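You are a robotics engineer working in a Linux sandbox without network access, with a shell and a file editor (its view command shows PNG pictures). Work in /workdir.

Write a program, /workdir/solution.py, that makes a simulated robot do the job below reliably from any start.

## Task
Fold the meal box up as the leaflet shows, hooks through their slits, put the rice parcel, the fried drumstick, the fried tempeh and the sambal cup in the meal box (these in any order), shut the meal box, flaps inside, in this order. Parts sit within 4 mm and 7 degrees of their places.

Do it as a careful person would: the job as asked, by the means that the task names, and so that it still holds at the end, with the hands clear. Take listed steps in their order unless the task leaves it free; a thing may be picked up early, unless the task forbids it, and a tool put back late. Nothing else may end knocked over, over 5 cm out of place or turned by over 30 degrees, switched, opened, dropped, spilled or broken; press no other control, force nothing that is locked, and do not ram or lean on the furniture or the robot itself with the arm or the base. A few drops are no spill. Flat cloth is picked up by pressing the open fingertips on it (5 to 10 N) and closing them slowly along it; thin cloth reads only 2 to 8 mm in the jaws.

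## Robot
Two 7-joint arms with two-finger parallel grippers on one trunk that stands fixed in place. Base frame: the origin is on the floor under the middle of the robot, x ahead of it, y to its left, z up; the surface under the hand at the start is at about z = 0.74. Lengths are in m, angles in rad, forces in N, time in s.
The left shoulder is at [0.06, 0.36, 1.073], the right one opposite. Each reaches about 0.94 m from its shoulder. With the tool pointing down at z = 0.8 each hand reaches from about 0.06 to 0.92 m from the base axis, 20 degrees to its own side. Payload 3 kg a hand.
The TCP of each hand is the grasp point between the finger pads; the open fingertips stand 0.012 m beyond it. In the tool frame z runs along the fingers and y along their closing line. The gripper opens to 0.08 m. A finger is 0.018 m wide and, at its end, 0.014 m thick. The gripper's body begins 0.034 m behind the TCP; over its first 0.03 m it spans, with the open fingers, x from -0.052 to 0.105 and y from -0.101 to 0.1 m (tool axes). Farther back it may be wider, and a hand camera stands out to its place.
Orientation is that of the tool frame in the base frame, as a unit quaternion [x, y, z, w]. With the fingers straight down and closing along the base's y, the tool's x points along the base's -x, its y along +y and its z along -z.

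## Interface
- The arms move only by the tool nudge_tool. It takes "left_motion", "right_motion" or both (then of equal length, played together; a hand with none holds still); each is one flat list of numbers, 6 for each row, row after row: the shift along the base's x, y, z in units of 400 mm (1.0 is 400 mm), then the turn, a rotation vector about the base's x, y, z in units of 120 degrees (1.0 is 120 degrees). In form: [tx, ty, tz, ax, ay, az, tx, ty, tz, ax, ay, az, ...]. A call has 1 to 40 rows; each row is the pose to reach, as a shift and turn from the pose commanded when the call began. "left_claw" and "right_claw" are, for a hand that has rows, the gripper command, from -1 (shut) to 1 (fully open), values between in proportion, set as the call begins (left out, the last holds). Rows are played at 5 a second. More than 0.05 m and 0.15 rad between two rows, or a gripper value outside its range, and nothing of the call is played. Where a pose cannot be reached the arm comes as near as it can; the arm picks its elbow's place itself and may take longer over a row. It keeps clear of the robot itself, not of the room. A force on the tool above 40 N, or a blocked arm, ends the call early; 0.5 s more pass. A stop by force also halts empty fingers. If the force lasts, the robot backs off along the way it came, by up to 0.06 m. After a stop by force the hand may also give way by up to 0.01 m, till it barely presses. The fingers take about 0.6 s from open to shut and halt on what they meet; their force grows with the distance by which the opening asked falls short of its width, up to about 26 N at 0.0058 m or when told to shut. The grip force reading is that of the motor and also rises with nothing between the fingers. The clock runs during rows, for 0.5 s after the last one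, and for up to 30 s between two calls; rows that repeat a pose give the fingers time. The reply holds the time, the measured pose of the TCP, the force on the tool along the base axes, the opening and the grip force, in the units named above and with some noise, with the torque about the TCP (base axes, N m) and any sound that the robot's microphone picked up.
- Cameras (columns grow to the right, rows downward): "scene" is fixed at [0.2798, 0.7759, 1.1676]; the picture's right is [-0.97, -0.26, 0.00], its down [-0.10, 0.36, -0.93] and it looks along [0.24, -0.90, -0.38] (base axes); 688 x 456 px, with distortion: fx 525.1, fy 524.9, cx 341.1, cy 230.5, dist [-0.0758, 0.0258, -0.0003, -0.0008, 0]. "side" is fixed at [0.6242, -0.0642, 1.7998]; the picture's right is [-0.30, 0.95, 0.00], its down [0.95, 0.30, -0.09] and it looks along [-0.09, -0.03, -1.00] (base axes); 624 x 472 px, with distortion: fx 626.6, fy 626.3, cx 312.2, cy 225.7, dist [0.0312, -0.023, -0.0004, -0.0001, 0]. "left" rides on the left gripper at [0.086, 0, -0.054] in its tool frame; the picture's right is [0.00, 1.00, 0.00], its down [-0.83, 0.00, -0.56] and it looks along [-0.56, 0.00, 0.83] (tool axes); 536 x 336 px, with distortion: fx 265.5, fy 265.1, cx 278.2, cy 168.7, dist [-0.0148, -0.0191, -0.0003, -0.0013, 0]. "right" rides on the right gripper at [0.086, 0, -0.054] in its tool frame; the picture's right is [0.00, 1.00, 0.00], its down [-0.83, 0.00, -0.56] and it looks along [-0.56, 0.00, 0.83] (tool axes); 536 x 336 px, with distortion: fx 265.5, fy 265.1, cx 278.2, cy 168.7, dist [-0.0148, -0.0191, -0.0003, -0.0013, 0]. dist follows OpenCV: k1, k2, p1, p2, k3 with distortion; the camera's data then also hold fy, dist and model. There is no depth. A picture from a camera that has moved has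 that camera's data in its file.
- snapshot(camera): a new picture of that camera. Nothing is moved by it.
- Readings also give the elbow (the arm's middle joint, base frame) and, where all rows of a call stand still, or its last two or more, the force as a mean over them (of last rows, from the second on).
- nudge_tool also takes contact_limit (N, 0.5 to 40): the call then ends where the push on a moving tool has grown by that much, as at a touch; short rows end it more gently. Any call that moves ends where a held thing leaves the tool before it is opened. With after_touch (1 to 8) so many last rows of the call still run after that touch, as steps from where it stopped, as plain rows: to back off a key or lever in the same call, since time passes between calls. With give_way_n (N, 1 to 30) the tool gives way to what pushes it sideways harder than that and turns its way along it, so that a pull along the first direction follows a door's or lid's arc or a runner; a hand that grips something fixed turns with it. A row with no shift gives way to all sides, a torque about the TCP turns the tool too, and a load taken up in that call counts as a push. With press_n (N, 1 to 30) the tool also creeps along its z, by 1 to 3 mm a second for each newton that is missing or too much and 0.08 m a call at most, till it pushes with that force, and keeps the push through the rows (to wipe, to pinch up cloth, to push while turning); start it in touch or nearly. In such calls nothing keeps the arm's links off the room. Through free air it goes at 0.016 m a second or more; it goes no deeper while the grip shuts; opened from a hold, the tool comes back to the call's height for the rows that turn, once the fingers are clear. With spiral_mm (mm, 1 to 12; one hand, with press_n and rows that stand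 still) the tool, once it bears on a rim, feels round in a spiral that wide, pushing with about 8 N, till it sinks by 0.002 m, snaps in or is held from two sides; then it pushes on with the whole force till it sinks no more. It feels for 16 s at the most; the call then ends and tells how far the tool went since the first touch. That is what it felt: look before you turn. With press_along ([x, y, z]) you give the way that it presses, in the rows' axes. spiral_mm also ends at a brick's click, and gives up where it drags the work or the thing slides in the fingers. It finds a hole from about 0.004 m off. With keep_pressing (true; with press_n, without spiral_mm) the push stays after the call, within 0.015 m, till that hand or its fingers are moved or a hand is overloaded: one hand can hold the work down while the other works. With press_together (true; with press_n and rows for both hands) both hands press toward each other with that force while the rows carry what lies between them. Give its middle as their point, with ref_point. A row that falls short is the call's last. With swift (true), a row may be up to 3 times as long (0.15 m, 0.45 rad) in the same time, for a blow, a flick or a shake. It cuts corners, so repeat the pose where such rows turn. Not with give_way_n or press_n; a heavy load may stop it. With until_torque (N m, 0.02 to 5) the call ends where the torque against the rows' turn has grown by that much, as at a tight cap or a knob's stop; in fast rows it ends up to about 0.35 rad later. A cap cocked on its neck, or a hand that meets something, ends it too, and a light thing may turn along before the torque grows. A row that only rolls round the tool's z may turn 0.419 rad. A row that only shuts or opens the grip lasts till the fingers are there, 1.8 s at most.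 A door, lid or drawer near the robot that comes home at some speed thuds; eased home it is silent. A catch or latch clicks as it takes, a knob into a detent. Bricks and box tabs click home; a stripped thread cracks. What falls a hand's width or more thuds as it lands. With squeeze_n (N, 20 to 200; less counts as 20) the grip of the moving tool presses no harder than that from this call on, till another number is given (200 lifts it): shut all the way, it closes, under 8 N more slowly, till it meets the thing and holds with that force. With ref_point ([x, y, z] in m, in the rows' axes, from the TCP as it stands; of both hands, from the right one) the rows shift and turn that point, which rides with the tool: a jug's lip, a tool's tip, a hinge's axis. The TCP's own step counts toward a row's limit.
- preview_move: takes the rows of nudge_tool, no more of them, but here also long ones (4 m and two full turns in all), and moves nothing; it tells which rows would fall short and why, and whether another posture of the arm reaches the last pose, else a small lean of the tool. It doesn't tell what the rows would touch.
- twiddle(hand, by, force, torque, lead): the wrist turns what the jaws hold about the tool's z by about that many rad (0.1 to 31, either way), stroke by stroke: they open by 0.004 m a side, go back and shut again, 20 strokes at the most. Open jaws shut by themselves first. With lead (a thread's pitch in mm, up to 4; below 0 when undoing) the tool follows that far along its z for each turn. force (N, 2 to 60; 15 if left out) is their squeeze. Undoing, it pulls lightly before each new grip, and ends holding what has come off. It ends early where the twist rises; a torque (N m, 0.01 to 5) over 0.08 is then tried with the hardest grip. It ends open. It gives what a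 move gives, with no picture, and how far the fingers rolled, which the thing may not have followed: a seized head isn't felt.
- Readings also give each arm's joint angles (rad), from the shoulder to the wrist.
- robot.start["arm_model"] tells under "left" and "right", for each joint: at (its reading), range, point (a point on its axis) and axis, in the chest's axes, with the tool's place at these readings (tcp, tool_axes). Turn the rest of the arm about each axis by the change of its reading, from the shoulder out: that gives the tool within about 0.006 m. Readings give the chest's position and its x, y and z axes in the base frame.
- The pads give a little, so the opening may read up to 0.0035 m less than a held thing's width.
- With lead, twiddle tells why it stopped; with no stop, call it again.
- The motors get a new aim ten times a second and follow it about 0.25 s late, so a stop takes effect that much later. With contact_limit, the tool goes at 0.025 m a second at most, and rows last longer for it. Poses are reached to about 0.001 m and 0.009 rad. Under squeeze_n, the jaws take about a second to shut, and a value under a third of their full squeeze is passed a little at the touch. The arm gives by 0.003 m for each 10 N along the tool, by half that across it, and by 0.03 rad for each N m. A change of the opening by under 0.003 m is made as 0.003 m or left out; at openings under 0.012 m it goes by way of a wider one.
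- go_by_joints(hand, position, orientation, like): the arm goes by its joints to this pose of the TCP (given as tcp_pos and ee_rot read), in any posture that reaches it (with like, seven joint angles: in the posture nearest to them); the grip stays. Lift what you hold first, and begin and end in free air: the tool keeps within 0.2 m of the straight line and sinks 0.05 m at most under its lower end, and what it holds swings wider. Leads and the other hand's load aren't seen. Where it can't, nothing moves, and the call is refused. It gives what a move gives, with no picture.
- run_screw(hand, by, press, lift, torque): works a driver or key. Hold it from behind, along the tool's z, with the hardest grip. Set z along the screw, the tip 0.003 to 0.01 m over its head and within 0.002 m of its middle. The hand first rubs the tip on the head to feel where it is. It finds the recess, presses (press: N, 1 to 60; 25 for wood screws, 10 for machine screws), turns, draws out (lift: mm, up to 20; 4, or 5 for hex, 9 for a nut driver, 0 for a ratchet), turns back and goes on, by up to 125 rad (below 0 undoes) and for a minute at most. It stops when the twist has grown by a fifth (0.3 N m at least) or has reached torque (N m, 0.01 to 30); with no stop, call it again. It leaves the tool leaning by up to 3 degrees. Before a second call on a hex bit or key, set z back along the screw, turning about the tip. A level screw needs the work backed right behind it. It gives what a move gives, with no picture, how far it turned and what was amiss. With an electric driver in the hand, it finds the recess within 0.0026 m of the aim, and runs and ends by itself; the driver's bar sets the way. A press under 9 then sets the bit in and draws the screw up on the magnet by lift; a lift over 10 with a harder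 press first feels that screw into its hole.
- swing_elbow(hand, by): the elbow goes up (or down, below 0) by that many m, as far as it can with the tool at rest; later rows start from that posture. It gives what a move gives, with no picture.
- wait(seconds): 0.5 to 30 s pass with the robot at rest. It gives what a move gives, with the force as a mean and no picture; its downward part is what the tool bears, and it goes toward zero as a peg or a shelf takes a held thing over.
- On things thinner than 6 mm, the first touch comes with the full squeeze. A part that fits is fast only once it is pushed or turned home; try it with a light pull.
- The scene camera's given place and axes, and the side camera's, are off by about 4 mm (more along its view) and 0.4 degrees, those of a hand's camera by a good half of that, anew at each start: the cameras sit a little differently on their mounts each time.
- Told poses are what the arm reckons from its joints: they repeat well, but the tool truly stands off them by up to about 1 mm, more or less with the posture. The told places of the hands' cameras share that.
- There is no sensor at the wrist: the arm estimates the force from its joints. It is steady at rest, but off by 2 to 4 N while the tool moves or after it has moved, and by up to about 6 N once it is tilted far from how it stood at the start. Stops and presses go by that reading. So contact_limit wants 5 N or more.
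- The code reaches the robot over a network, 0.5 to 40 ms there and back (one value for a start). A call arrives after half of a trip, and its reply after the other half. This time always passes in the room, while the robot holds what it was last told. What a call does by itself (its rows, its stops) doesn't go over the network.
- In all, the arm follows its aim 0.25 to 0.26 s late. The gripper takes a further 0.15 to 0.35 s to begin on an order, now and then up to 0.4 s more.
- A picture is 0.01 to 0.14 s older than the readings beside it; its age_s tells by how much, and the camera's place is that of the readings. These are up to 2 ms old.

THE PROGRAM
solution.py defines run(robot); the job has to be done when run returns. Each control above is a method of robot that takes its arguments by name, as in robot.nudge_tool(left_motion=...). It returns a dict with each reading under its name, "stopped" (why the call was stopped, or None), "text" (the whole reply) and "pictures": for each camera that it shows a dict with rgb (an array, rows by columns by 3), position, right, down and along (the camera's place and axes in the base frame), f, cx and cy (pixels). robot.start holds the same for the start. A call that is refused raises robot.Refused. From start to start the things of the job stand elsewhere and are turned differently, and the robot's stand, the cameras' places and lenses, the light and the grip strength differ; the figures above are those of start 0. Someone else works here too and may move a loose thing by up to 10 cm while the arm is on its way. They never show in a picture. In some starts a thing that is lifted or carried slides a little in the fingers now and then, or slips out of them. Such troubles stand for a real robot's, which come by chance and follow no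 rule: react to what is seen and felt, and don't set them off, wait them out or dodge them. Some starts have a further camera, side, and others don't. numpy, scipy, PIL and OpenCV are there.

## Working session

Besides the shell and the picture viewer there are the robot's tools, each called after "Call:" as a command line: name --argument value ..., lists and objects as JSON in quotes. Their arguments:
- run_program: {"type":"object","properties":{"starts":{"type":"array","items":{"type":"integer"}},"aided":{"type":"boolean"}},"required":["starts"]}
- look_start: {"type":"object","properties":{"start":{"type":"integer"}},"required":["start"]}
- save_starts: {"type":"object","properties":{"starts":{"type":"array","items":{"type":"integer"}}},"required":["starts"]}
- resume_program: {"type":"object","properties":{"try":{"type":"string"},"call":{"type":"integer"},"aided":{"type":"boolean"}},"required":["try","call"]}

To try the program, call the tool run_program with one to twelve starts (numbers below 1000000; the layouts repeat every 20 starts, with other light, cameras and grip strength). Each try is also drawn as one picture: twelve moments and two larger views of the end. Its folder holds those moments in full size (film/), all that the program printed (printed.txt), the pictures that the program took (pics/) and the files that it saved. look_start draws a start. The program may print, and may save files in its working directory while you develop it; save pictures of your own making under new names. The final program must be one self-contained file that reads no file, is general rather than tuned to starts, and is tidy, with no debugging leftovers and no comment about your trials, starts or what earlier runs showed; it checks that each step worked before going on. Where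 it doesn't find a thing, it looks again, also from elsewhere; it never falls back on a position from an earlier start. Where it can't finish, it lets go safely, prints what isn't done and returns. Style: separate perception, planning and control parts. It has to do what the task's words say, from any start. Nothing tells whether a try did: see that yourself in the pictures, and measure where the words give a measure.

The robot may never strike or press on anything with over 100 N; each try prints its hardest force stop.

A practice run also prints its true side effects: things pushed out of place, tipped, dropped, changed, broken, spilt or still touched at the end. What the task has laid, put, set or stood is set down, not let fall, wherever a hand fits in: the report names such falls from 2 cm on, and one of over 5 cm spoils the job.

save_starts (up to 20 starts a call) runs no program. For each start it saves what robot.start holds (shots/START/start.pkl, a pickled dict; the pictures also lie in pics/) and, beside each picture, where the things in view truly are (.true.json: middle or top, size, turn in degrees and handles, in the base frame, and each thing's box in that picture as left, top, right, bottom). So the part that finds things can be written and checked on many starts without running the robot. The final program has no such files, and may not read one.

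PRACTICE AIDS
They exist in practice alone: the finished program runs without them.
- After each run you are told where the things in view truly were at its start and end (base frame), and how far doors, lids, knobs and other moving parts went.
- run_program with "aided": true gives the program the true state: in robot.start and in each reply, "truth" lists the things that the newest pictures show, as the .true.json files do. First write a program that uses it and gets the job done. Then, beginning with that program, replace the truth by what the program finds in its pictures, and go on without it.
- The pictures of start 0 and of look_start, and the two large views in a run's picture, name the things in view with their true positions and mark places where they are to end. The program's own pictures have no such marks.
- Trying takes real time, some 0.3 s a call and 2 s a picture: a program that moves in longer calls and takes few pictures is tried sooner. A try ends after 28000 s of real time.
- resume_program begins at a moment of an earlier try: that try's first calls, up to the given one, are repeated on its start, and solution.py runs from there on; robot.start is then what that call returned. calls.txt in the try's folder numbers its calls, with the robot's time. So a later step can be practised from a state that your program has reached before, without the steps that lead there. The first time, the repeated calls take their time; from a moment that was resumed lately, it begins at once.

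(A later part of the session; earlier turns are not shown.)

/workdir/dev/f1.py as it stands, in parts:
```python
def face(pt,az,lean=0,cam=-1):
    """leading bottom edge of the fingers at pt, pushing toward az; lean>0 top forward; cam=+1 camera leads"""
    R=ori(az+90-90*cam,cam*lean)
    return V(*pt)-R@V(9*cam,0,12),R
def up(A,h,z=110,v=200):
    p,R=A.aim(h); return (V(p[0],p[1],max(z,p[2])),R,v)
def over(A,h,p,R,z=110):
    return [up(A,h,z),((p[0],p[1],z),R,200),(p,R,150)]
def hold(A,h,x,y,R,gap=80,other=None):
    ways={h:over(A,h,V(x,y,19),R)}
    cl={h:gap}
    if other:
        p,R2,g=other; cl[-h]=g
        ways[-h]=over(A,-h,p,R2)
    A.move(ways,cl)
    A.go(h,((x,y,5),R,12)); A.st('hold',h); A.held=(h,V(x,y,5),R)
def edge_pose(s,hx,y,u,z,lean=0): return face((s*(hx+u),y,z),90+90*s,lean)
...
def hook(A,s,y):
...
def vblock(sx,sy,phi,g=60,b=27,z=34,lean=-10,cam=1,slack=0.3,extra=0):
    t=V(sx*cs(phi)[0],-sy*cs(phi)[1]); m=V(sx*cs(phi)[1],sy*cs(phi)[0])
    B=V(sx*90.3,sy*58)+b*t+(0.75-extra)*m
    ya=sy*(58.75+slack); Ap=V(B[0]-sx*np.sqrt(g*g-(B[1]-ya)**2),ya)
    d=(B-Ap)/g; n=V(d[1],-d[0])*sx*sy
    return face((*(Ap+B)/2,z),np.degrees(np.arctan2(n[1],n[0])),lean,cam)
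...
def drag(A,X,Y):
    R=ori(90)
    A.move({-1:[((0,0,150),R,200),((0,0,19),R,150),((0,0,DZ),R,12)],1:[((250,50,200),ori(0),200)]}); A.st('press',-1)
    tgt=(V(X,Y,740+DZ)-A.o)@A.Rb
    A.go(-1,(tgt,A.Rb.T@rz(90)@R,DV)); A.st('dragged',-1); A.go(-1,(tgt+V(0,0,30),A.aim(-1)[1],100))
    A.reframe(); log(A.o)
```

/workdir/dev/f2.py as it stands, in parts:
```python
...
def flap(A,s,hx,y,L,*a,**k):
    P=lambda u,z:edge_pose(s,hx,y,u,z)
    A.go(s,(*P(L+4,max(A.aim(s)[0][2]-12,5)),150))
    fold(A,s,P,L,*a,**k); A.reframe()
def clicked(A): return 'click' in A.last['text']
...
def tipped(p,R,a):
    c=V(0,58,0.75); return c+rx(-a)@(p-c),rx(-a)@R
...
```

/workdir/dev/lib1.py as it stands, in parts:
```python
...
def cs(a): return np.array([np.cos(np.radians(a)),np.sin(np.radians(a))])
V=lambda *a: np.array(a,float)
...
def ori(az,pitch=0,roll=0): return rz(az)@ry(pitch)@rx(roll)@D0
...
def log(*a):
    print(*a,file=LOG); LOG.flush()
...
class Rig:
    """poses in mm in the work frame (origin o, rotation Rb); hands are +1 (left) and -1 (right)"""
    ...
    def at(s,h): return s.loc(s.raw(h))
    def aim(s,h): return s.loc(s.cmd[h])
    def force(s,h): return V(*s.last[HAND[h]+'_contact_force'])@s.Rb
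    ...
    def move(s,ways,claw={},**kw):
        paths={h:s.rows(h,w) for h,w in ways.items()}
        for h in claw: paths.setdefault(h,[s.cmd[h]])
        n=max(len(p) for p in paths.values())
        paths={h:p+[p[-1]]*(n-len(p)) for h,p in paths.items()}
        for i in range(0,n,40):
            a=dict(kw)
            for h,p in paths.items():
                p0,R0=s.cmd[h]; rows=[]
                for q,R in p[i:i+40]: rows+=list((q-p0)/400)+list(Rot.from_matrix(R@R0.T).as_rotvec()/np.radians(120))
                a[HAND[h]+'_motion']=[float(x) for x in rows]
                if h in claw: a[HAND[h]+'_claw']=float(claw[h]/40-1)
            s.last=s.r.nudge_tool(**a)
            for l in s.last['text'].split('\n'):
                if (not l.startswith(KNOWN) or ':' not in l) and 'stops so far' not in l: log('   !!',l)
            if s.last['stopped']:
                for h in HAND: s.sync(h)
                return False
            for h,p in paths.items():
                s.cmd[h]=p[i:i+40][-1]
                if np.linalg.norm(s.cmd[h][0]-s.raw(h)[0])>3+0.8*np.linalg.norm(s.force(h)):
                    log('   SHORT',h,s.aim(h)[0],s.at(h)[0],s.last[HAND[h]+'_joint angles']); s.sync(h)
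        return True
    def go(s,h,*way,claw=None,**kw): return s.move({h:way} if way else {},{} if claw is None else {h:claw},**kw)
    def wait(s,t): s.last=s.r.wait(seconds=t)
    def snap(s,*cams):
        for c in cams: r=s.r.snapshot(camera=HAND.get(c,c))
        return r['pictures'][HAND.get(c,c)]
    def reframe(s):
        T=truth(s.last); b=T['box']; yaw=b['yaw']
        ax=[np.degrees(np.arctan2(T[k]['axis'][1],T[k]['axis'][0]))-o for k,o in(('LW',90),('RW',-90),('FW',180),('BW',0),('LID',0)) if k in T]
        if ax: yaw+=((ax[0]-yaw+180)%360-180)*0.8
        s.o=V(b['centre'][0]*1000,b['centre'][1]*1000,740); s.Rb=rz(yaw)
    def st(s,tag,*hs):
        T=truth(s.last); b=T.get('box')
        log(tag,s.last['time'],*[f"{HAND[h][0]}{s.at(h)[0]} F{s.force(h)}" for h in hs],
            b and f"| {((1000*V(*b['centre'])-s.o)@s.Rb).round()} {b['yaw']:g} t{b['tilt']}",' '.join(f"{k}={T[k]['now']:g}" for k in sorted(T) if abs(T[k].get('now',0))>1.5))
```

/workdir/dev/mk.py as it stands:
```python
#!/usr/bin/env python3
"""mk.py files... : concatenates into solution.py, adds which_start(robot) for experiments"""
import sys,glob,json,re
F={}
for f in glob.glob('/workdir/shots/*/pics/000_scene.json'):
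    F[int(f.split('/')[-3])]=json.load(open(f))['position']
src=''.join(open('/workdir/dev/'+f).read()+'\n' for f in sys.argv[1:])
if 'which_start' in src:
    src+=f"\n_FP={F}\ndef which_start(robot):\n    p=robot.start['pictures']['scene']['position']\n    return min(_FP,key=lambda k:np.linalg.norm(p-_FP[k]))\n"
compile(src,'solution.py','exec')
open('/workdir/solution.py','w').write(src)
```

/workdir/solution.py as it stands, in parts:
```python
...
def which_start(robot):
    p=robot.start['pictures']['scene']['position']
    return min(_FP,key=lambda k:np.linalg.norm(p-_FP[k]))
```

```bash
cd /workdir && tail -n 39 runs/014_start0/log.txt | cut -c1-220; tail -n 7 runs/014_start40/log.txt | cut -c1-130
```

```text
70 103.8 l[111.1  80.3  45.9] F[ 2.7  0.4 -0.7] | [0. 0. 1.] 86 t0 BLH=88.6 BLT=61.9 BRH=88.1 BRT=72.2 LW=83.9 RW=83.2
top 105.5 l[81.5 80.1 39.6] F[ 2.1 -0.8 -0.2] | [0. 0. 1.] 86 t0 BLH=88.6 BLT=61.9 BRH=88.1 BRT=123.9 LW=83.9 RW=83.2
off 107.5 l[137.   80.5  52.3] F[-1.  -0.7 -1.2] | [0. 0. 1.] 86 t0 BLH=88.6 BLT=61.9 BRH=88.1 BRT=61.9 FLH=87.5 LW=83.9 RW=83.1
hold 113.1 r[-49.8  60.   13.7] F[-2.3  6.7 22.2] | [-0.  1.  1.] 86 t0 BLH=88.6 BLT=61.9 FRH=91.3 LW=83.9 RW=83.1
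engaged dz 0.7 du -1.9 hov 0.2 116.9 l[  40.7 -123.1   12.9] F[-1.4 -8.1  0.1] | [-0.  1.  1.] 86 t0 BLH=88.6 BLT=61.9 FRH=91.3 LW=83.9 RW=83.1
40 119.5 l[  40.6 -109.7   47.9] F[ 1.7 -6.4  0.7] r[-49.4  60.1  13.7] F[-1.6  6.2 21.6] | [1. 1. 1.] 87 t0 BLH=88.6 BLT=61.9 FRH=91.3 FW=40.5 LW=83.9 RW=83.1
raised 123.9 l[ 86.7 -75.3  49.4] F[ 1.  -6.7  9.1] | [1. 1. 1.] 87 t0 BLH=88.6 BLT=61.9 FRH=91.3 FW=80.4 LW=83.9 RW=83.1
   !! heard: click
90 126.2 l[ 70.2 -54.5  43.9] F[ 2.7 -2.4 -1.9] | [0. 0. 1.] 87 t0 BLH=88.6 BLT=61.9 FRH=91.2 FRT=87.2 FW=90.5 LW=83.9 RW=89.5
released 127.9 l[ 84.1 -69.7  94.4] F[ 0.4 -0.6 -1.8] | [0. 0. 1.] 87 t0 BLH=88.6 BLT=61.9 FRH=91.2 FRT=87.2 FW=90.5 LW=83.8 RW=89.5
hold 137.4 l[49.1 59.3 14.2] F[ 3.7  5.5 23.1] | [-1. -0.  1.] 87 t0 BRH=88 BRT=61.8 FLH=87.5 FRH=91.2 FRT=87.2 FW=90.5 LW=83.8 RW=89.5
   !! heard: click
90 140.0 r[-71.4 -55.2  44.9] F[-3.9 -1.4  1.3] | [-1. -0.  1.] 87 t0 BRH=88 BRT=61.8 FLH=87.5 FLT=87.3 FRH=83 FRT=45.8 FW=89.7 LW=89.5 RW=88.3
released 141.7 r[-84.5 -69.   94.2] F[-0.3  1.  -0.5] | [-1. -0.  1.] 87 t0 BRH=88 BRT=61.8 FLH=87.5 FLT=87.3 FRH=83 FRT=45.8 FW=89.7 LW=89.5 RW=88.3
   SHORT 1 [ 88.  -18.5  54.5] [ 90.9 -47.6  87.4] [0.309, 1.325, 0.407, 0.59, -0.093, 1.895, 0.485]
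at wall 148.0 l[ 90.9 -47.6  87.4] F[ 1.  -1.2 -0.7] | [0. 0. 1.] 87 t0 BLH=88.6 BLT=61.9 BRH=88 BRT=61.8 FLH=87.5 FRH=83 FRT=45.8 FW=89.7 LW=89.5 RW=88.3
pinched 0.0 150.1 l[ 90.8 -47.4  88.3] F[ 1.3 -1.2 -1. ] | [0. 0. 1.] 87 t0 BLH=88.6 BLT=61.9 BRH=88 BRT=61.8 FLH=87.5 FRH=83 FRT=45.8 FW=89.7 LW=89.5 RW=88.3
tip 30 152.1 l[87.7 18.5 85.7] F[ 1.2 -1.4 -1.8] | [-1. 24.  1.] 87 t0 BLH=88.6 BLT=61.8 BRH=88 BRT=61.8 FLH=87.5 FRH=83 FRT=45.7 FW=89.7 LW=89.5 RW=88.2
tip 60 153.6 l[87.7 66.  94.7] F[ 0.9 -1.  -0.8] | [-1. 24.  1.] 87 t0 BLH=88.6 BLT=61.8 BRH=88 BRT=61.8 FLH=87.5 FRH=83 FRT=45.7 LW=89.5 RW=88.2
tip 90 155.8 l[ 87.1 112.2  77.9] F[-0.6 -0.2  0.6] | [-1. 24.  1.] 87 t0 BLH=88.6 BLT=61.8 BRH=88 BRT=61.8 FLH=87.5 FRH=83 LW=89.5 RW=88.2
[1.948, 1.138, -1.251, 2.445, -0.81, -0.449, 2.032]
90 158.8 r[-104.7   80.2   32.8] F[-0.3  1.7 -0.4] l[ 87.4 111.8  77.8] F[-0.8 -0.5  0.2] | [16. 24.  1.] 88 t0 BLH=88.6 BLT=62.6 BRH=88 BRT=61.8 FLH=87.5 FLT=87.3 LW=89.5 RW=88.2
extra 1 159.6 r[-104.3   80.2   32.8] F[ 0.   1.5 -0.3] l[ 87.5 111.7  77.8] F[-0.8 -0.5  0.2] | [16. 24.  1.] 88 t0 BLH=88.6 BLT=62.9 BRH=88 BRT=61.8 FLH=87.5 FLT=87.3 LW=89.5 RW=88.2
extra 2 160.3 r[-102.7   79.7   32.9] F[ 0.5  1.3 -0.7] l[ 87.4 111.8  77.8] F[-0.8 -0.6  0.1] | [18. 24.  1.] 88 t0 BLH=88.6 BLT=63.3 BRH=88 BRT=61.8 FLH=87.5 FLT=87.3 LW=89.5 RW=88.2
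extra 3 161.0 r[-101.5   80.    32.9] F[ 1.   1.5 -1.4] l[ 87.4 111.8  77.8] F[-0.7 -0.6  0.1] | [18. 24.  1.] 88 t0 BLH=88.6 BLT=63.6 BRH=88 BRT=61.8 FLH=87.5 FLT=87.2 LW=89.5 RW=88.2
extra 4 161.7 r[-100.7   80.3   32.9] F[ 0.8  1.5 -1.1] l[ 87.5 111.7  77.8] F[-0.8 -0.6  0.1] | [19. 24.  1.] 88 t0 BLH=88.6 BLT=63.8 BRH=88 BRT=61.8 FLH=87.5 FLT=87.2 LW=89.5 RW=88.2
extra 5 162.4 r[-99.5  79.4  32.8] F[ 0.4  2.3 -1.2] l[ 87.5 111.7  77.8] F[-0.7 -0.6  0.1] | [21. 24.  1.] 88 t0 BLH=88.6 BLT=63.9 BRH=88 BRT=61.7 FLH=87.5 FLT=87.2 LW=89.5 RW=88.2
untip 60 166.4 l[86.7 66.8 93.2] F[ 0.7  0.2 -0.1] | [21. 24.  1.] 88 t0 BLH=88.6 BLT=62.1 BRH=88 BRT=61.7 FRH=83 FRT=45.7 FW=89.6 LW=89.5 RW=88.2
untip 30 168.7 l[87.2 18.8 85.4] F[ 1.3  0.1 -0.3] | [21. 24.  1.] 88 t0 BLH=88.6 BLT=62.1 BRH=88 BRT=61.7 FRH=83 FRT=45.7 FW=89.6 LW=89.5 RW=88.2
untip 0 170.2 l[ 88.  -18.5  55.9] F[ 0.8 -0.5 -0.4] | [21. 22.  1.] 88 t0 BLH=88.6 BLT=61.9 BRH=88 BRT=61.7 FRH=83 FRT=45.7 FW=88.4 LW=89.5 RW=87
   SHORT 1 [ 88.  -60.9  96.9] [ 87.7 -26.4  64.1] [0.365, 1.374, 0.271, 0.552, 0.058, 1.948, 0.459]
upright 173.1 | [29. 19.  1.] 90 t0 BLH=88.6 BLT=61.9 BRH=88 BRT=61.6 FLT=87.2 FRH=83 FRT=45.1 FW=88.3 LW=89.5 RW=86.9
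90 183.7 l[110.3  31.2  36.5] F[ 1.8  0.6 -0.9] r[-44.7 -58.2  52.4] F[0.8 0.2 0.5] | [5. 1. 1.] 90 t0 BRH=88 BRT=61.6 FLH=87.5 FLT=87.2 FRH=83 FRT=45 FW=88.9 LW=89.5 RW=94.4
extra 1 184.4 l[109.2  31.   36.5] F[ 1.6  0.5 -0.8] r[-44.7 -58.2  52.3] F[0.5 0.  0.3] | [5. 1. 1.] 90 t0 BRH=88 BRT=61.6 FLH=87.5 FLT=87.2 FRH=83 FRT=45 FW=88.9 LW=89.5 RW=96.2
extra 2 185.2 l[108.2  30.7  36.7] F[ 1.9  0.7 -0.9] r[-44.8 -58.2  52.3] F[0.5 0.  0.4] | [5. 1. 1.] 90 t0 BRH=88 BRT=61.6 FLH=87.5 FLT=87.2 FRH=83 FRT=45 FW=88.9 LW=89.5 RW=98.1
extra 3 185.9 l[107.3  31.5  36.5] F[ 1.8 -0.2 -0.7] r[-44.7 -58.1  52.3] F[0.5 0.2 0.3] | [5. 1. 1.] 90 t0 BRH=88 BRT=61.6 FLH=87.5 FLT=87.2 FRH=83 FRT=45 FW=88.9 LW=89.5 RW=100.4
extra 4 186.6 l[106.4  31.1  36.7] F[ 1.5 -0.4  0. ] r[-44.8 -58.2  52.3] F[0.4 0.1 0.3] | [5. 1. 1.] 90 t0 BRH=88 BRT=61.6 FLH=87.5 FLT=87.2 FRH=83 FRT=45 FW=88.9 LW=89.5 RW=102.2
extra 5 187.3 l[105.1  30.9  36.7] F[1.5 0.7 0.6] r[-44.8 -58.2  52.3] F[0.4 0.  0.2] | [5. 1. 1.] 90 t0 BRH=88 BRT=61.6 FLH=87.5 FLT=87.2 FRH=83 FRT=45 FW=88.9 LW=89.5 RW=104
end 191.6 | [5. 1. 1.] 90 t0 BLH=88.6 BRH=88 BRT=61.6 FLH=87.5 FLT=87.1 FRH=83 FRT=45 FW=88.9 LW=89.5 RW=87.5
hold 76.3 l[ 59.9 173.5  13.9] F[ 4.9  4.6 24.2] | [-0.  1.  1.] 86 t0 BLH=87.9 BLT=61.9 LW=84.2
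   !! stopped in row 4 (right hand): the force on the tool passed its limit at 40 N (the readings are from after the stop); the co
engaged dz -0.1 du 1.7 hov 0.3 80.3 r[-118.7  171.8   12.2] F[-0.2  0.2  0.5] | [-0.  1.  1.] 86 t0 BLH=87.9 BLT=61.8 LW=84.1
   !! stopped in row 8 (right hand): the force on the tool passed its limit at 40 N (the readings are from after the stop); the co
engaged dz 0.1 du 4.2 hov 0.0 84.5 r[-121.2  173.5   12.1] F[-0.6  0.3  0.7] | [ 1. -1.  1.] 86 t0 BLH=87.9 BLT=61.8 RW=84.3
   !! stopped in row 5 (right hand): the force on the tool passed its limit at 40 N (the readings are from after the stop); the co
engaged dz 0.0 du 0.4 hov -0.1 90.1 r[-117.4  172.7   11.9] F[0.6 0.  0.3] | [1. 0. 1.] 86 t0 BLH=87.9 BLT=61.8 LW=84
```

View /workdir/runs/014_start0/film.png

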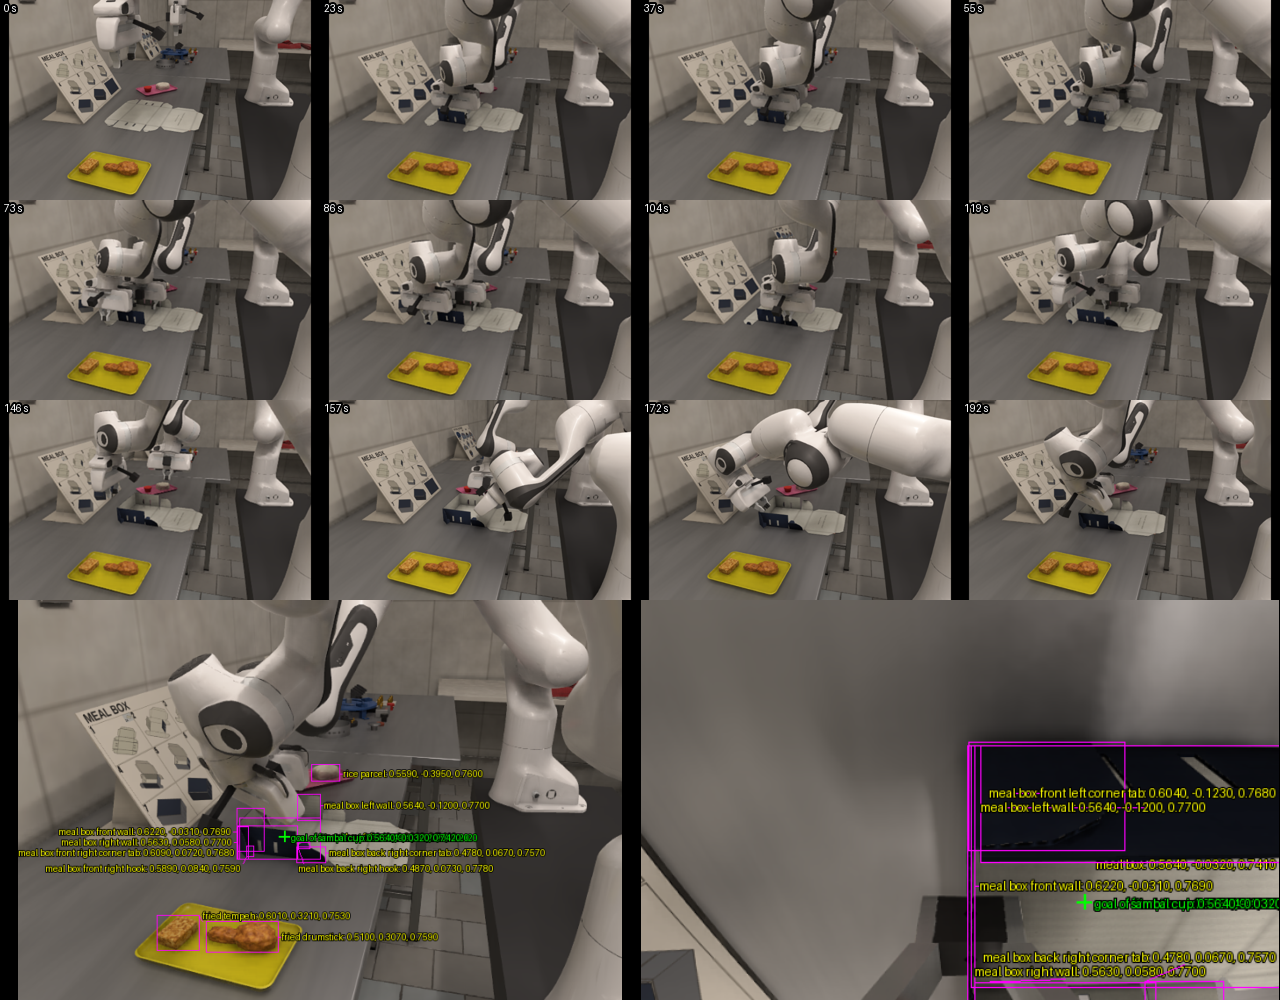

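```bash
cd /workdir
cat > dev/e6.py <<'E'
def run(robot):
    k=which_start(robot); A=Rig(robot)
    gap,lean,press={0:(0,0,1),20:(8,0,1),40:(0,-8,1),60:(0,0,0)}[k]
    A.go(1,((450,160,80),ori(90),200),claw=gap)
    for x in (380,410,440,470,500,540,580,620):
        out=[]
        for y in (150,165,180):
            P=lambda u,z:face((x,y+u,z),-90,lean)
            A.go(1,(*P(4,5),60))
            z=lambda:A.at(1)[0][2]-P(0,0)[0][2]
            if press:
                a=A.go(1,(*P(4,2),10),(*P(4,-1.5),3)); dz=z(); f=A.force(1)[2]
                b=A.go(1,(*P(3.5,dz-0.6),10),(*P(-4,dz-0.6),8))
                out.append(f"{'.' if a else 'T'}{'.' if b else 'S'} dz {dz:.1f} F {f:.0f} z {z():.1f}")
            else:
                a=A.go(1,(*P(4,2),10),(*P(4,0.9),3)); z0=z()
                b=A.go(1,(*P(0,0.9),8)); z1=z(); b&=A.go(1,(*P(-4,0.9),8))
                out.append(f"{'.' if a else 'T'}{'.' if b else 'S'} {z0:.2f} {z1:.2f} {z():.2f}")
            A.go(1,(*P(-4,5),60))
        log(x,' | '.join(out))
E
python3 dev/mk.py lib1.py f1.py e6.py
```

```text
(no output)
```

Call:
run_program --starts '[0,20,40,60]' --aided true

```text
start 0: the program ran to its end; ended at 137 s after 97 calls; force stops 4, the hardest at 40 N; side effects: none; picture: runs/015_start0/film.png
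truly, at the start (base frame, m): meal box middle [0.578, -0.067, 0.741], turned 86.0 degrees; rice parcel middle [0.559, -0.395, 0.76], turned 132.0 degrees; meal box inside top [0.578, -0.067, 0.741], turned 86.0 degrees; fried drumstick middle [0.51, 0.307, 0.759], turned 94.0 degrees; fried tempeh middle [0.601, 0.321, 0.753], turned 80.0 degrees; sambal cup middle [0.626, -0.327, 0.757], turned 136.0 degrees; yellow tray middle [0.536, 0.32, 0.746], turned 86.0 degrees; meal box back left hook middle [0.493, -0.196, 0.741], turned to 0.0 degrees (shut 90.0, open 0.0); meal box back right hook middle [0.511, 0.073, 0.741], turned to 0.0 degrees (shut 90.0, open 0.0); meal box back left corner tab middle [0.486, -0.169, 0.741], turned to 0.0 degrees (shut 90.0, open 0.0); meal box left lid wing middle [0.399, -0.15, 0.741], turned to 0.0 degrees (shut 90.0, open 0.0); meal box back right corner tab middle [0.5, 0.048, 0.741], turned to 0.0 degrees (shut 90.0, open 0.0); meal box left wall middle [0.57, -0.184, 0.741], turned to 0.0 degrees (shut 90.0, open 0.0); meal box right wall middle [0.586, 0.05, 0.741], turned to 0.0 degrees (shut 90.0, open 0.0); meal box right lid wing middle [0.412, 0.04, 0.741], turned to 0.0 degrees (shut 90.0, open 0.0); pink tray middle [0.587, -0.366, 0.746], turned 136.0 degrees
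truly, at the end (base frame, m): meal box middle [0.578, -0.067, 0.741], turned 86.0 degrees; rice parcel middle [0.559, -0.395, 0.76], turned 132.0 degrees; meal box inside top [0.578, -0.067, 0.741], turned 86.0 degrees; fried drumstick middle [0.51, 0.307, 0.759], turned 94.0 degrees; fried tempeh middle [0.601, 0.321, 0.753], turned 80.0 degrees; sambal cup middle [0.626, -0.327, 0.757], turned 136.0 degrees; meal box front right hook middle [0.664, 0.063, 0.741], turned to 0.0 degrees (shut 90.0, open 0.0); meal box right wall middle [0.586, 0.05, 0.741], turned to 0.0 degrees (shut 90.0, open 0.0); meal box back right hook middle [0.511, 0.073, 0.741], turned to 0.0 degrees (shut 90.0, open 0.0); meal box front right corner tab middle [0.671, 0.036, 0.741], turned to 0.0 degrees (shut 90.0, open 0.0); yellow tray middle [0.536, 0.32, 0.746], turned 86.0 degrees; meal box back right corner tab middle [0.5, 0.048, 0.741], turned to 0.0 degrees (shut 90.0, open 0.0); meal box right lid wing middle [0.412, 0.04, 0.741], turned to 0.0 degrees (shut 90.0, open 0.0); meal box front wall middle [0.665, -0.073, 0.741], turned to -0.0 degrees (shut 90.0, open 0.0); meal box back wall middle [0.491, -0.061, 0.741], turned to -0.0 degrees (shut 90.0, open 0.0); meal box lid middle [0.406, -0.055, 0.741], turned to -0.0 degrees (shut 90.0, open 0.0)
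truly, parts that move: meal box back left hook turns from 90 (shut) to 0 (open) degrees: 0 at the start, 0 to 0 on the way, 0 at the end; meal box back right hook turns from 90 (shut) to 0 (open) degrees: 0 at the start, 0 to 0 on the way, 0 at the end; meal box back left corner tab turns from 90 (shut) to 0 (open) degrees: 0 at the start, 0 to 0 on the way, 0 at the end; meal box left lid wing turns from 90 (shut) to 0 (open) degrees: 0 at the start, 0 to 0 on the way, 0 at the end; meal box back right corner tab turns from 90 (shut) to 0 (open) degrees: 0 at the start, 0 to 0 on the way, 0 at the end; meal box left wall turns from 90 (shut) to 0 (open) degrees: 0 at the start, 0 to 0 on the way, 0 at the end; meal box right wall turns from 90 (shut) to 0 (open) degrees: 0 at the start, 0 to 0 on the way, 0 at the end; meal box right lid wing turns from 90 (shut) to 0 (open) degrees: 0 at the start, 0 to 0 on the way, 0 at the end

start 20: the program ran to its end; ended at 136 s after 97 calls; force stops 3, the hardest at 40 N; side effects: none; picture: runs/015_start20/film.png
truly, at the start (base frame, m): meal box middle [0.578, -0.067, 0.741], turned 86.0 degrees; rice parcel middle [0.559, -0.395, 0.76], turned 132.0 degrees; meal box inside top [0.578, -0.067, 0.741], turned 86.0 degrees; fried drumstick middle [0.51, 0.307, 0.759], turned 94.0 degrees; fried tempeh middle [0.601, 0.321, 0.753], turned 80.0 degrees; sambal cup middle [0.626, -0.327, 0.757], turned 136.0 degrees; meal box back left hook middle [0.493, -0.196, 0.741], turned to 0.0 degrees (shut 90.0, open 0.0); meal box back left corner tab middle [0.486, -0.169, 0.741], turned to 0.0 degrees (shut 90.0, open 0.0); meal box left lid wing middle [0.399, -0.15, 0.741], turned to 0.0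 degrees (shut 90.0, open 0.0); meal box left wall middle [0.57, -0.184, 0.741], turned to 0.0 degrees (shut 90.0, open 0.0); meal box back wall middle [0.491, -0.061, 0.741], turned to -0.0 degrees (shut 90.0, open 0.0); pink tray middle [0.587, -0.366, 0.746], turned 136.0 degrees; meal box front left hook middle [0.645, -0.207, 0.741], turned to 0.0 degrees (shut 90.0, open 0.0); meal box lid middle [0.406, -0.055, 0.741], turned to -0.0 degrees (shut 90.0, open 0.0); meal box front left corner tab middle [0.656, -0.181, 0.741], turned to 0.0 degrees (shut 90.0, open 0.0); yellow tray middle [0.536, 0.32, 0.746], turned 86.0 degrees
truly, at the end (base frame, m): meal box middle [0.578, -0.067, 0.741], turned 86.0 degrees; rice parcel middle [0.559, -0.395, 0.76], turned 132.0 degrees; meal box inside top [0.578, -0.067, 0.741], turned 86.0 degrees; fried drumstick middle [0.51, 0.307, 0.759], turned 94.0 degrees; fried tempeh middle [0.601, 0.321, 0.753], turned 80.0 degrees; sambal cup middle [0.626, -0.327, 0.757], turned 136.0 degrees; meal box front right hook middle [0.664, 0.063, 0.741], turned to 0.0 degrees (shut 90.0, open 0.0); meal box right wall middle [0.586, 0.05, 0.741], turned to 0.0 degrees (shut 90.0, open 0.0); meal box back right hook middle [0.511, 0.073, 0.741], turned to 0.0 degrees (shut 90.0, open 0.0); meal box front right corner tab middle [0.671, 0.036, 0.741], turned to 0.0 degrees (shut 90.0, open 0.0); yellow tray middle [0.536, 0.32, 0.746], turned 86.0 degrees; meal box back right corner tab middle [0.5, 0.048, 0.741], turned to 0.0 degrees (shut 90.0, open 0.0); meal box right lid wing middle [0.412, 0.04, 0.741], turned to 0.0 degrees (shut 90.0, open 0.0); meal box back left hook middle [0.493, -0.196, 0.741], turned to 0.0 degrees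 (shut 90.0, open 0.0); meal box back left corner tab middle [0.486, -0.169, 0.741], turned to 0.0 degrees (shut 90.0, open 0.0); meal box front wall middle [0.665, -0.073, 0.741], turned to -0.0 degrees (shut 90.0, open 0.0)
truly, parts that move: meal box back left hook turns from 90 (shut) to 0 (open) degrees: 0 at the start, 0 to 0 on the way, 0 at the end; meal box back left corner tab turns from 90 (shut) to 0 (open) degrees: 0 at the start, 0 to 0 on the way, 0 at the end; meal box left lid wing turns from 90 (shut) to 0 (open) degrees: 0 at the start, 0 to 0 on the way, 0 at the end; meal box left wall turns from 90 (shut) to 0 (open) degrees: 0 at the start, 0 to 0 on the way, 0 at the end; meal box back wall turns from 90 (shut) to 0 (open) degrees: -0 at the start, -0 to -0 on the way, -0 at the end; meal box front left hook turns from 90 (shut) to 0 (open) degrees: 0 at the start, 0 to 0 on the way, 0 at the end; meal box lid turns from 90 (shut) to 0 (open) degrees: -0 at the start, -0 to -0 on the way, -0 at the end; meal box front left corner tab turns from 90 (shut) to 0 (open) degrees: 0 at the start, 0 to 0 on the way, 0 at the end

start 40: the program ran to its end; ended at 138 s after 97 calls; force stops 11, the hardest at 40 N; side effects: none; picture: runs/015_start40/film.png
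truly, at the start (base frame, m): meal box middle [0.578, -0.067, 0.741], turned 86.0 degrees; rice parcel middle [0.559, -0.395, 0.76], turned 132.0 degrees; meal box inside top [0.578, -0.067, 0.741], turned 86.0 degrees; fried drumstick middle [0.51, 0.307, 0.759], turned 94.0 degrees; fried tempeh middle [0.601, 0.321, 0.753], turned 80.0 degrees; sambal cup middle [0.626, -0.327, 0.757], turned 136.0 degrees; meal box back right hook middle [0.511, 0.073, 0.741], turned to 0.0 degrees (shut 90.0, open 0.0); meal box back right corner tab middle [0.5, 0.048, 0.741], turned to 0.0 degrees (shut 90.0, open 0.0); pink tray middle [0.587, -0.366, 0.746], turned 136.0 degrees; yellow tray middle [0.536, 0.32, 0.746], turned 86.0 degrees; meal box right lid wing middle [0.412, 0.04, 0.741], turned to 0.0 degrees (shut 90.0, open 0.0); meal box right wall middle [0.586, 0.05, 0.741], turned to 0.0 degrees (shut 90.0, open 0.0); meal box back left hook middle [0.493, -0.196, 0.741], turned to 0.0 degrees (shut 90.0, open 0.0); meal box left wall middle [0.57, -0.184, 0.741], turned to 0.0 degrees (shut 90.0, open 0.0); meal box back left corner tab middle [0.486, -0.169, 0.741], turned to 0.0 degrees (shut 90.0, open 0.0); meal box front right hook middle [0.664, 0.063, 0.741], turned to 0.0 degrees (shut 90.0, open 0.0)
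truly, at the end (base frame, m): meal box middle [0.578, -0.067, 0.741], turned 86.0 degrees; rice parcel middle [0.559, -0.395, 0.76], turned 132.0 degrees; meal box inside top [0.578, -0.067, 0.741], turned 86.0 degrees; fried drumstick middle [0.51, 0.307, 0.759], turned 94.0 degrees; fried tempeh middle [0.601, 0.321, 0.753], turned 80.0 degrees; sambal cup middle [0.626, -0.327, 0.757], turned 136.0 degrees; meal box front right hook middle [0.664, 0.063, 0.741], turned to 0.0 degrees (shut 90.0, open 0.0); meal box right wall middle [0.586, 0.05, 0.741], turned to 0.0 degrees (shut 90.0, open 0.0); meal box back right hook middle [0.511, 0.073, 0.741], turned to 0.0 degrees (shut 90.0, open 0.0); yellow tray middle [0.536, 0.32, 0.746], turned 86.0 degrees; meal box front right corner tab middle [0.671, 0.036, 0.741], turned to 0.0 degrees (shut 90.0, open 0.0); meal box back right corner tab middle [0.5, 0.048, 0.741], turned to 0.0 degrees (shut 90.0, open 0.0); meal box right lid wing middle [0.412, 0.04, 0.741], turned to 0.0 degrees (shut 90.0, open 0.0); meal box front wall middle [0.665, -0.073, 0.741], turned to -0.0 degrees (shut 90.0, open 0.0); meal box back wall middle [0.491, -0.061, 0.741], turned to -0.0 degrees (shut 90.0, open 0.0); pink tray middle [0.587, -0.366, 0.746], turned 136.0 degrees
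truly, parts that move: meal box back right hook turns from 90 (shut) to 0 (open) degrees: 0 at the start, 0 to 0 on the way, 0 at the end; meal box back right corner tab turns from 90 (shut) to 0 (open) degrees: 0 at the start, 0 to 0 on the way, 0 at the end; meal box right lid wing turns from 90 (shut) to 0 (open) degrees: 0 at the start, 0 to 0 on the way, 0 at the end; meal box right wall turns from 90 (shut) to 0 (open) degrees: 0 at the start, 0 to 0 on the way, 0 at the end; meal box back left hook turns from 90 (shut) to 0 (open) degrees: 0 at the start, 0 to 0 on the way, 0 at the end; meal box left wall turns from 90 (shut) to 0 (open) degrees: 0 at the start, 0 to 0 on the way, 0 at the end; meal box back left corner tab turns from 90 (shut) to 0 (open) degrees: 0 at the start, 0 to 0 on the way, 0 at the end; meal box front right hook turns from 90 (shut) to 0 (open) degrees: 0 at the start, 0 to 0 on the way, 0 at the end

start 60: the program ran to its end; ended at 132 s after 121 calls; force stops 2, the hardest at 40 N; side effects: none; picture: runs/015_start60/film.png
truly, at the start (base frame, m): meal box middle [0.578, -0.067, 0.741], turned 86.0 degrees; rice parcel middle [0.559, -0.395, 0.76], turned 132.0 degrees; meal box inside top [0.578, -0.067, 0.741], turned 86.0 degrees; fried drumstick middle [0.51, 0.307, 0.759], turned 94.0 degrees; fried tempeh middle [0.601, 0.321, 0.753], turned 80.0 degrees; sambal cup middle [0.626, -0.327, 0.757], turned 136.0 degrees; pink tray middle [0.587, -0.366, 0.746], turned 136.0 degrees; meal box back left hook middle [0.493, -0.196, 0.741], turned to 0.0 degrees (shut 90.0, open 0.0); meal box left wall middle [0.57, -0.184, 0.741], turned to 0.0 degrees (shut 90.0, open 0.0); meal box back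 left corner tab middle [0.486, -0.169, 0.741], turned to 0.0 degrees (shut 90.0, open 0.0); meal box front left hook middle [0.645, -0.207, 0.741], turned to 0.0 degrees (shut 90.0, open 0.0); meal box left lid wing middle [0.399, -0.15, 0.741], turned to 0.0 degrees (shut 90.0, open 0.0); meal box front left corner tab middle [0.656, -0.181, 0.741], turned to 0.0 degrees (shut 90.0, open 0.0); yellow tray middle [0.536, 0.32, 0.746], turned 86.0 degrees; meal box back wall middle [0.491, -0.061, 0.741], turned to -0.0 degrees (shut 90.0, open 0.0); meal box lid middle [0.406, -0.055, 0.741], turned to -0.0 degrees (shut 90.0, open 0.0)
truly, at the end (base frame, m): meal box middle [0.578, -0.067, 0.741], turned 86.0 degrees; rice parcel middle [0.559, -0.395, 0.76], turned 132.0 degrees; meal box inside top [0.578, -0.067, 0.741], turned 86.0 degrees; fried drumstick middle [0.51, 0.307, 0.759], turned 94.0 degrees; fried tempeh middle [0.601, 0.321, 0.753], turned 80.0 degrees; sambal cup middle [0.626, -0.327, 0.757], turned 136.0 degrees; meal box front right hook middle [0.664, 0.063, 0.741], turned to 0.0 degrees (shut 90.0, open 0.0); meal box right wall middle [0.586, 0.05, 0.741], turned to 0.0 degrees (shut 90.0, open 0.0); meal box back right hook middle [0.511, 0.073, 0.741], turned to 0.0 degrees (shut 90.0, open 0.0); meal box front right corner tab middle [0.671, 0.036, 0.741], turned to 0.0 degrees (shut 90.0, open 0.0); yellow tray middle [0.536, 0.32, 0.746], turned 86.0 degrees; meal box back right corner tab middle [0.5, 0.048, 0.741], turned to 0.0 degrees (shut 90.0, open 0.0); meal box right lid wing middle [0.412, 0.04, 0.741], turned to 0.0 degrees (shut 90.0, open 0.0); meal box front wall middle [0.665, -0.073, 0.741], turned to -0.0 degrees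 (shut 90.0, open 0.0); meal box back wall middle [0.491, -0.061, 0.741], turned to -0.0 degrees (shut 90.0, open 0.0); pink tray middle [0.587, -0.366, 0.746], turned 136.0 degrees
truly, parts that move: meal box back left hook turns from 90 (shut) to 0 (open) degrees: 0 at the start, 0 to 0 on the way, 0 at the end; meal box left wall turns from 90 (shut) to 0 (open) degrees: 0 at the start, 0 to 0 on the way, 0 at the end; meal box back left corner tab turns from 90 (shut) to 0 (open) degrees: 0 at the start, 0 to 0 on the way, 0 at the end; meal box front left hook turns from 90 (shut) to 0 (open) degrees: 0 at the start, 0 to 0 on the way, 0 at the end; meal box left lid wing turns from 90 (shut) to 0 (open) degrees: 0 at the start, 0 to 0 on the way, 0 at the end; meal box front left corner tab turns from 90 (shut) to 0 (open) degrees: 0 at the start, 0 to 0 on the way, 0 at the end; meal box back wall turns from 90 (shut) to 0 (open) degrees: -0 at the start, -0 to -0 on the way, -0 at the end; meal box lid turns from 90 (shut) to 0 (open) degrees: -0 at the start, -0 to -0 on the way, -0 at the end
```

```bash
cd /workdir && dev/L 4 | grep -v '!! stopped'
```

```text
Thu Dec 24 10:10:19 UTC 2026
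== /workdir/runs/015_start0
380 .. dz 0.7 F 6 z 0.6 | .. dz 0.4 F 6 z 0.6 | .. dz 0.5 F 7 z 0.4
410 .. dz 0.5 F 7 z 0.6 | .. dz 0.7 F 6 z 0.6 | .. dz 0.7 F 6 z 0.7
440 .. dz 0.7 F 7 z 0.6 | .. dz 0.5 F 6 z 0.6 | .. dz 0.6 F 6 z 0.7
470 .. dz 0.7 F 6 z 0.9 | .. dz 0.6 F 5 z 0.8 | .. dz 0.4 F 6 z 0.5
500 .. dz 0.7 F 6 z 0.5 | .. dz 0.5 F 7 z 0.6 | .. dz 0.6 F 6 z 0.6
540 .S dz 0.4 F 6 z 0.9 | .S dz 0.7 F 5 z 0.6 | T. dz 0.9 F 1 z 0.5
580 .S dz 0.5 F 5 z 0.6 | .. dz 0.7 F 5 z 0.7 | .. dz 0.6 F 5 z 0.6
620 .. dz 0.6 F 4 z 0.8 | .. dz 0.5 F 5 z 0.6 | .. dz 0.7 F 5 z 0.6
== /workdir/runs/015_start20
380 .S dz 0.2 F 9 z 0.4 | .. dz 0.4 F 9 z 0.0 | .S dz 0.2 F 9 z 0.4
410 .S dz 0.4 F 8 z 0.0 | .. dz 0.2 F 4 z 0.2 | .. dz 0.3 F 7 z 0.4
440 .. dz 0.2 F 4 z 0.4 | .. dz 0.1 F 5 z 0.1 | .. dz 0.1 F 4 z 0.1
470 .. dz 0.3 F 5 z 0.4 | .. dz 0.2 F 6 z 0.2 | .. dz 0.3 F 6 z 0.3
500 .. dz 0.4 F 4 z 0.2 | .. dz 0.3 F 6 z 0.4 | .. dz 0.1 F 4 z 0.4
540 .. dz 0.2 F 5 z 0.1 | .. dz 0.3 F 6 z 0.2 | .. dz 0.1 F 6 z 0.2
580 .. dz 0.2 F 6 z 0.1 | .. dz 0.3 F 4 z 0.3 | .. dz 0.2 F 3 z 0.4
620 .. dz 0.2 F 6 z 0.3 | .. dz 0.3 F 6 z 0.3 | .. dz 0.3 F 5 z 0.2
== /workdir/runs/015_start40
380 .S dz 2.8 F 10 z 4.4 | .S dz 2.8 F 17 z 3.2 | .S dz 2.9 F 15 z 3.3
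410 .S dz 3.0 F 16 z 2.8 | .. dz 2.8 F 11 z 2.9 | TS dz 3.1 F -1 z 3.2
440 .. dz 2.8 F 14 z 3.0 | T. dz 3.0 F -0 z 3.0 | .. dz 2.8 F 9 z 3.0
470 .S dz 2.8 F 10 z 2.9 | .. dz 2.9 F 11 z 3.0 | .S dz 2.9 F 11 z 3.1
500 .. dz 2.8 F 10 z 2.9 | .. dz 2.9 F 11 z 3.0 | .. dz 2.9 F 10 z 2.9
540 .. dz 2.9 F 12 z 3.1 | .. dz 2.9 F 10 z 3.0 | T. dz 3.0 F 1 z 3.0
580 .. dz 2.9 F 11 z 3.1 | .. dz 2.9 F 9 z 2.9 | .. dz 2.9 F 8 z 3.0
620 .. dz 2.9 F 10 z 3.0 | .. dz 2.9 F 9 z 3.1 | .S dz 2.8 F 10 z 2.8
== /workdir/runs/015_start60
380 .. 1.00 1.10 1.20 | .. 1.60 1.10 1.20 | .. 1.30 1.10 0.60
410 .. 1.30 1.10 1.50 | .. 1.70 0.90 0.90 | .S 1.50 0.80 1.10
440 .. 1.10 1.50 1.40 | .S 1.30 0.90 1.10 | .. 0.70 0.90 0.80
470 .. 1.20 1.10 1.60 | .. 1.00 1.00 0.80 | .. 1.50 0.80 1.00
500 .. 1.00 1.20 0.90 | .. 1.10 1.00 1.00 | .. 1.00 1.20 1.20
540 .. 1.00 0.90 1.10 | .. 0.80 1.00 1.00 | .. 1.00 1.10 0.80
580 .. 1.30 0.90 1.10 | .. 1.10 0.70 1.30 | .. 1.30 1.20 1.00
620 .. 1.30 1.30 1.10 | .. 1.00 0.90 1.10 | .. 1.20 1.00 0.90
```

```bash
cd /workdir
cat > dev/f3.py <<'E'
def engage(A,h,P,L,air=False):
    if air: dz=-1.5
    else:
        A.go(h,(*P(L-5,5),100),(*P(L-5,0),8))
        dz=A.at(h)[0][2]-P(L,1.5)[0][2]
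        A.go(h,(*P(L-5,3.5),30),(*P(L+4,3.5),50))
    for k in range(3):
        ok=A.go(h,(*P(L+4,dz+2),100),(*P(L+4,dz+0.4),4),(*P(L-4,dz+0.4),8))
        du=(A.at(h)[0]-P(L,dz)[0])@(P(1,0)[0]-P(0,0)[0])
        A.st(f'engaged dz {dz:.1f} du {du:.1f} hov {A.at(h)[0][2]-P(L,dz)[0][2]:.1f}',h)
        if ok: return dz,du
        A.go(h,(*P(L+4,3),30)); A.reframe(); A.go(A.held[0],(V(*A.aim(-h)[0][:2],5),A.held[2],12))
def fold(A,h,P,L,r,top,dwell=0,air=False):
    dz,du=engage(A,h,P,L,air)
    A.go(h,*[(*P(*((L-3.5+du)*cs(a)+[0,dz+0.4+a/60])),25) for a in range(7,85,7)])
    if air: dz=0.3
    A.go(h,*[(*P(*(r*cs(b)+0.75*cs(b-90)+[0,0.75+dz])),2*r) for b in list(range(100,top-6,12))+[top-6,top-2,top]]); A.st('top',h)
    if dwell: A.wait(dwell)
    A.go(h,*[(*P(*(r*cs(b)+[0,1.5])),100) for b in np.linspace(top-15,top/2-5,5)],(*P(*((L+15)*cs(top/2-15))),100)); A.st('off',h)
def front_wall(A,h):
    P=lambda u,z,x=40*h,l=0:face((x,-58-u,z),90,l,1)
    hold(A,-h,-h*50,60,ori(90+90*h,4),other=(*P(53,5),0))
    A.snap(h)
    dz,du=engage(A,h,P,58)
    A.go(h,*[(*P(*((54.5+du)*cs(a)+[0,dz+0.4])),25) for a in range(7,64,7)]); A.st('63',h,-h)
    Q=lambda u,z:P(u,z,87.3*h,-10)
    A.go(h,(*P(64,45),100))
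    A.go(h,(*Q(60,45),60),(*Q(60,10),100),*[(*Q(*(58*cs(b)-[2,16])),100) for b in np.linspace(28,76,6)],(*Q(4,34),40),claw=60); A.st('raised',h)
def corner(A,h,sx,sy,slack=0.3):
    for aa in ((0,15),(30,45),(60,70),(78,84,90)):
        A.go(h,*[(*vblock(sx,sy,a,slack=slack),40) for a in aa]); A.st(f'tab {aa[-1]}',h)
    for e in (1,2,3,4):
        if clicked(A): break
        A.go(h,(*vblock(sx,sy,90,extra=e,slack=slack),20)); A.st(f'extra {e}',h)
    p,R=vblock(sx,sy,90)
    A.go(h,(p+V(sx*15,sy*15,0),R,50),(p+V(sx*15,sy*15,50),R,100)); A.st('released',h)
def back(A):
    R=ori(90,-45); p=V(88,-10,46)-R@V(0,0,12)
    A.move({-1:[up(A,-1,130),(*face((-130,80,120),0,-30),200)],1:[up(A,1,130),(V(88,0,130),ori(90),200)]},{1:30,-1:0})
    A.go(1,(p+V(0,0,35),R,150),(p,R,50)); A.st('at wall',1)
    A.go(1,claw=0); A.snap('scene'); A.wait(0.5); A.st(f"pinched {A.last['left_finger_gap']}",1)
    for b in (30,60,90):
        A.go(1,*[(*tipped(p,R,a),100) for a in range(b-24,b+1,6)]); A.st(f'tip {b}',1)
    log(A.last['left_joint angles'])
    A.go(-1,(*face((-125,80,27),0,-30),150)); A.snap('scene',-1)
    A.go(-1,(*face((-91,80,27),0,-30),30)); A.st('90',-1,1)
    for e in (1,2,3,4,5):
        if clicked(A): break
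        A.go(-1,(*face((-91+e,80,27),0,-30),30)); A.st(f'extra {e}',-1,1)
    A.go(-1,(*face((-130,80,30),0,-30),100),(*face((-150,60,120),0,-20),200))
    for b in (60,30,0):
        A.go(1,*[(*tipped(p,R,a),100) for a in range(b+24,b-1,-6)]); A.st(f'untip {b}',1)
    A.go(1,claw=30); A.go(1,(p+V(0,0,30),R,100),(p+V(80,0,50),R,100)); A.snap('scene'); A.wait(0.5); A.st('upright'); A.reframe()
    Q=lambda e,z=30:face((91+8-e,27+11.5,z),145,-25)
    A.go(1,((170,-20,120),ori(45),200),((170,-20,120),ori(-35),200),(*Q(-35,90),200),(*Q(-35),100),claw=0)
    A.go(-1,((-150,-58,120),ori(180),200),((-45,-58,120),ori(180),200),((-45,-58,52),ori(180),100),claw=30); A.go(-1,claw=0); A.snap(1)
    A.go(1,(*Q(0),30)); A.st('90',1,-1)
    for e in (1,2,3,4,5):
        if clicked(A): break
        A.go(1,(*Q(e),30)); A.st(f'extra {e}',1,-1)
    A.go(1,(*Q(-30),100),(*Q(-40,100),100))
E
cat > dev/p4.py <<'E'
def run(robot):
    global DZ,DV
    k=which_start(robot); DZ,DV=5,60
    A=Rig(robot); A.reframe()
    drag(A,505,5)
    sw={0:1,20:0.5,40:1.5}[k]; dw={0:None,20:8,40:2}[k]
    for s in (1,-1):
        hold(A,-s,-s*45,0,ori(90+90*s,4),other=(*edge_pose(s,88,0,53,5),0))
        A.snap(s)
        flap(A,s,88,0,58,46,171,sw)
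    for s in (-1,1):
        if s==1: hold(A,-s,-s*45,0,ori(90+90*s,4),other=(*edge_pose(s,130.3,-76,15,25,18),0)); A.snap(s)
        for y in (-76,76):
            hook(A,s,y); A.reframe()
        A.snap(s)
        flap(A,s,90.3,80,40.75,32,125)
        if dw:
            hold(A,-s,-s*60,140,ori(90+90*s,4),20,other=(*edge_pose(s,86,196,26,5),0)); A.snap(s)
            flap(A,s,86,196,22,17,174,dw,air=True)
    if dw:
        P=lambda u,z:face((55,230.5+u,z),-90)
        A.go(1,*over(A,1,*P(32,10),60)); A.snap(1)
        fold(A,1,P,28,21,174,dw,air=True); A.reframe()
    front_wall(A,1); A.reframe()
    corner(A,1,1,-1); A.reframe()
    p,R=vblock(-1,-1,0)
    A.move({1:[up(A,1),((100,-20,110),ori(0),200)],-1:[up(A,-1),((-100,0,110),ori(180),200)]})
    hold(A,1,50,60,ori(0,4),other=(p+V(0,-12,0),R,60)); A.snap(-1)
    corner(A,-1,-1,-1,3); A.reframe()
    back(A)
    A.snap('scene'); A.wait(2); A.st('end')
E
python3 - <<'E'
s=open('/workdir/dev/lib1.py').read()
s=s.replace("""' '.join(f"{k}={T[k]['now']:g}" for k in sorted(T) if abs(T[k].get('now',0))>1.5))""","""' '.join(f"{k}={T[k]['now']:g}" for k in sorted(T) if abs(T[k].get('now',0)-SEEN.get(k,0))>0.7))
        SEEN.update({k:T[k]['now'] for k in T if abs(T[k].get('now',0)-SEEN.get(k,0))>0.7})""").replace("KNOWN=(","SEEN={}\nKNOWN=(")
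s=s.replace("log('   !!',l)","log('   !!',l[:90])")
open('/workdir/dev/lib1.py','w').write(s)
E
python3 dev/mk.py lib1.py f1.py f2.py f3.py p4.py
```

```text
(no output)
```

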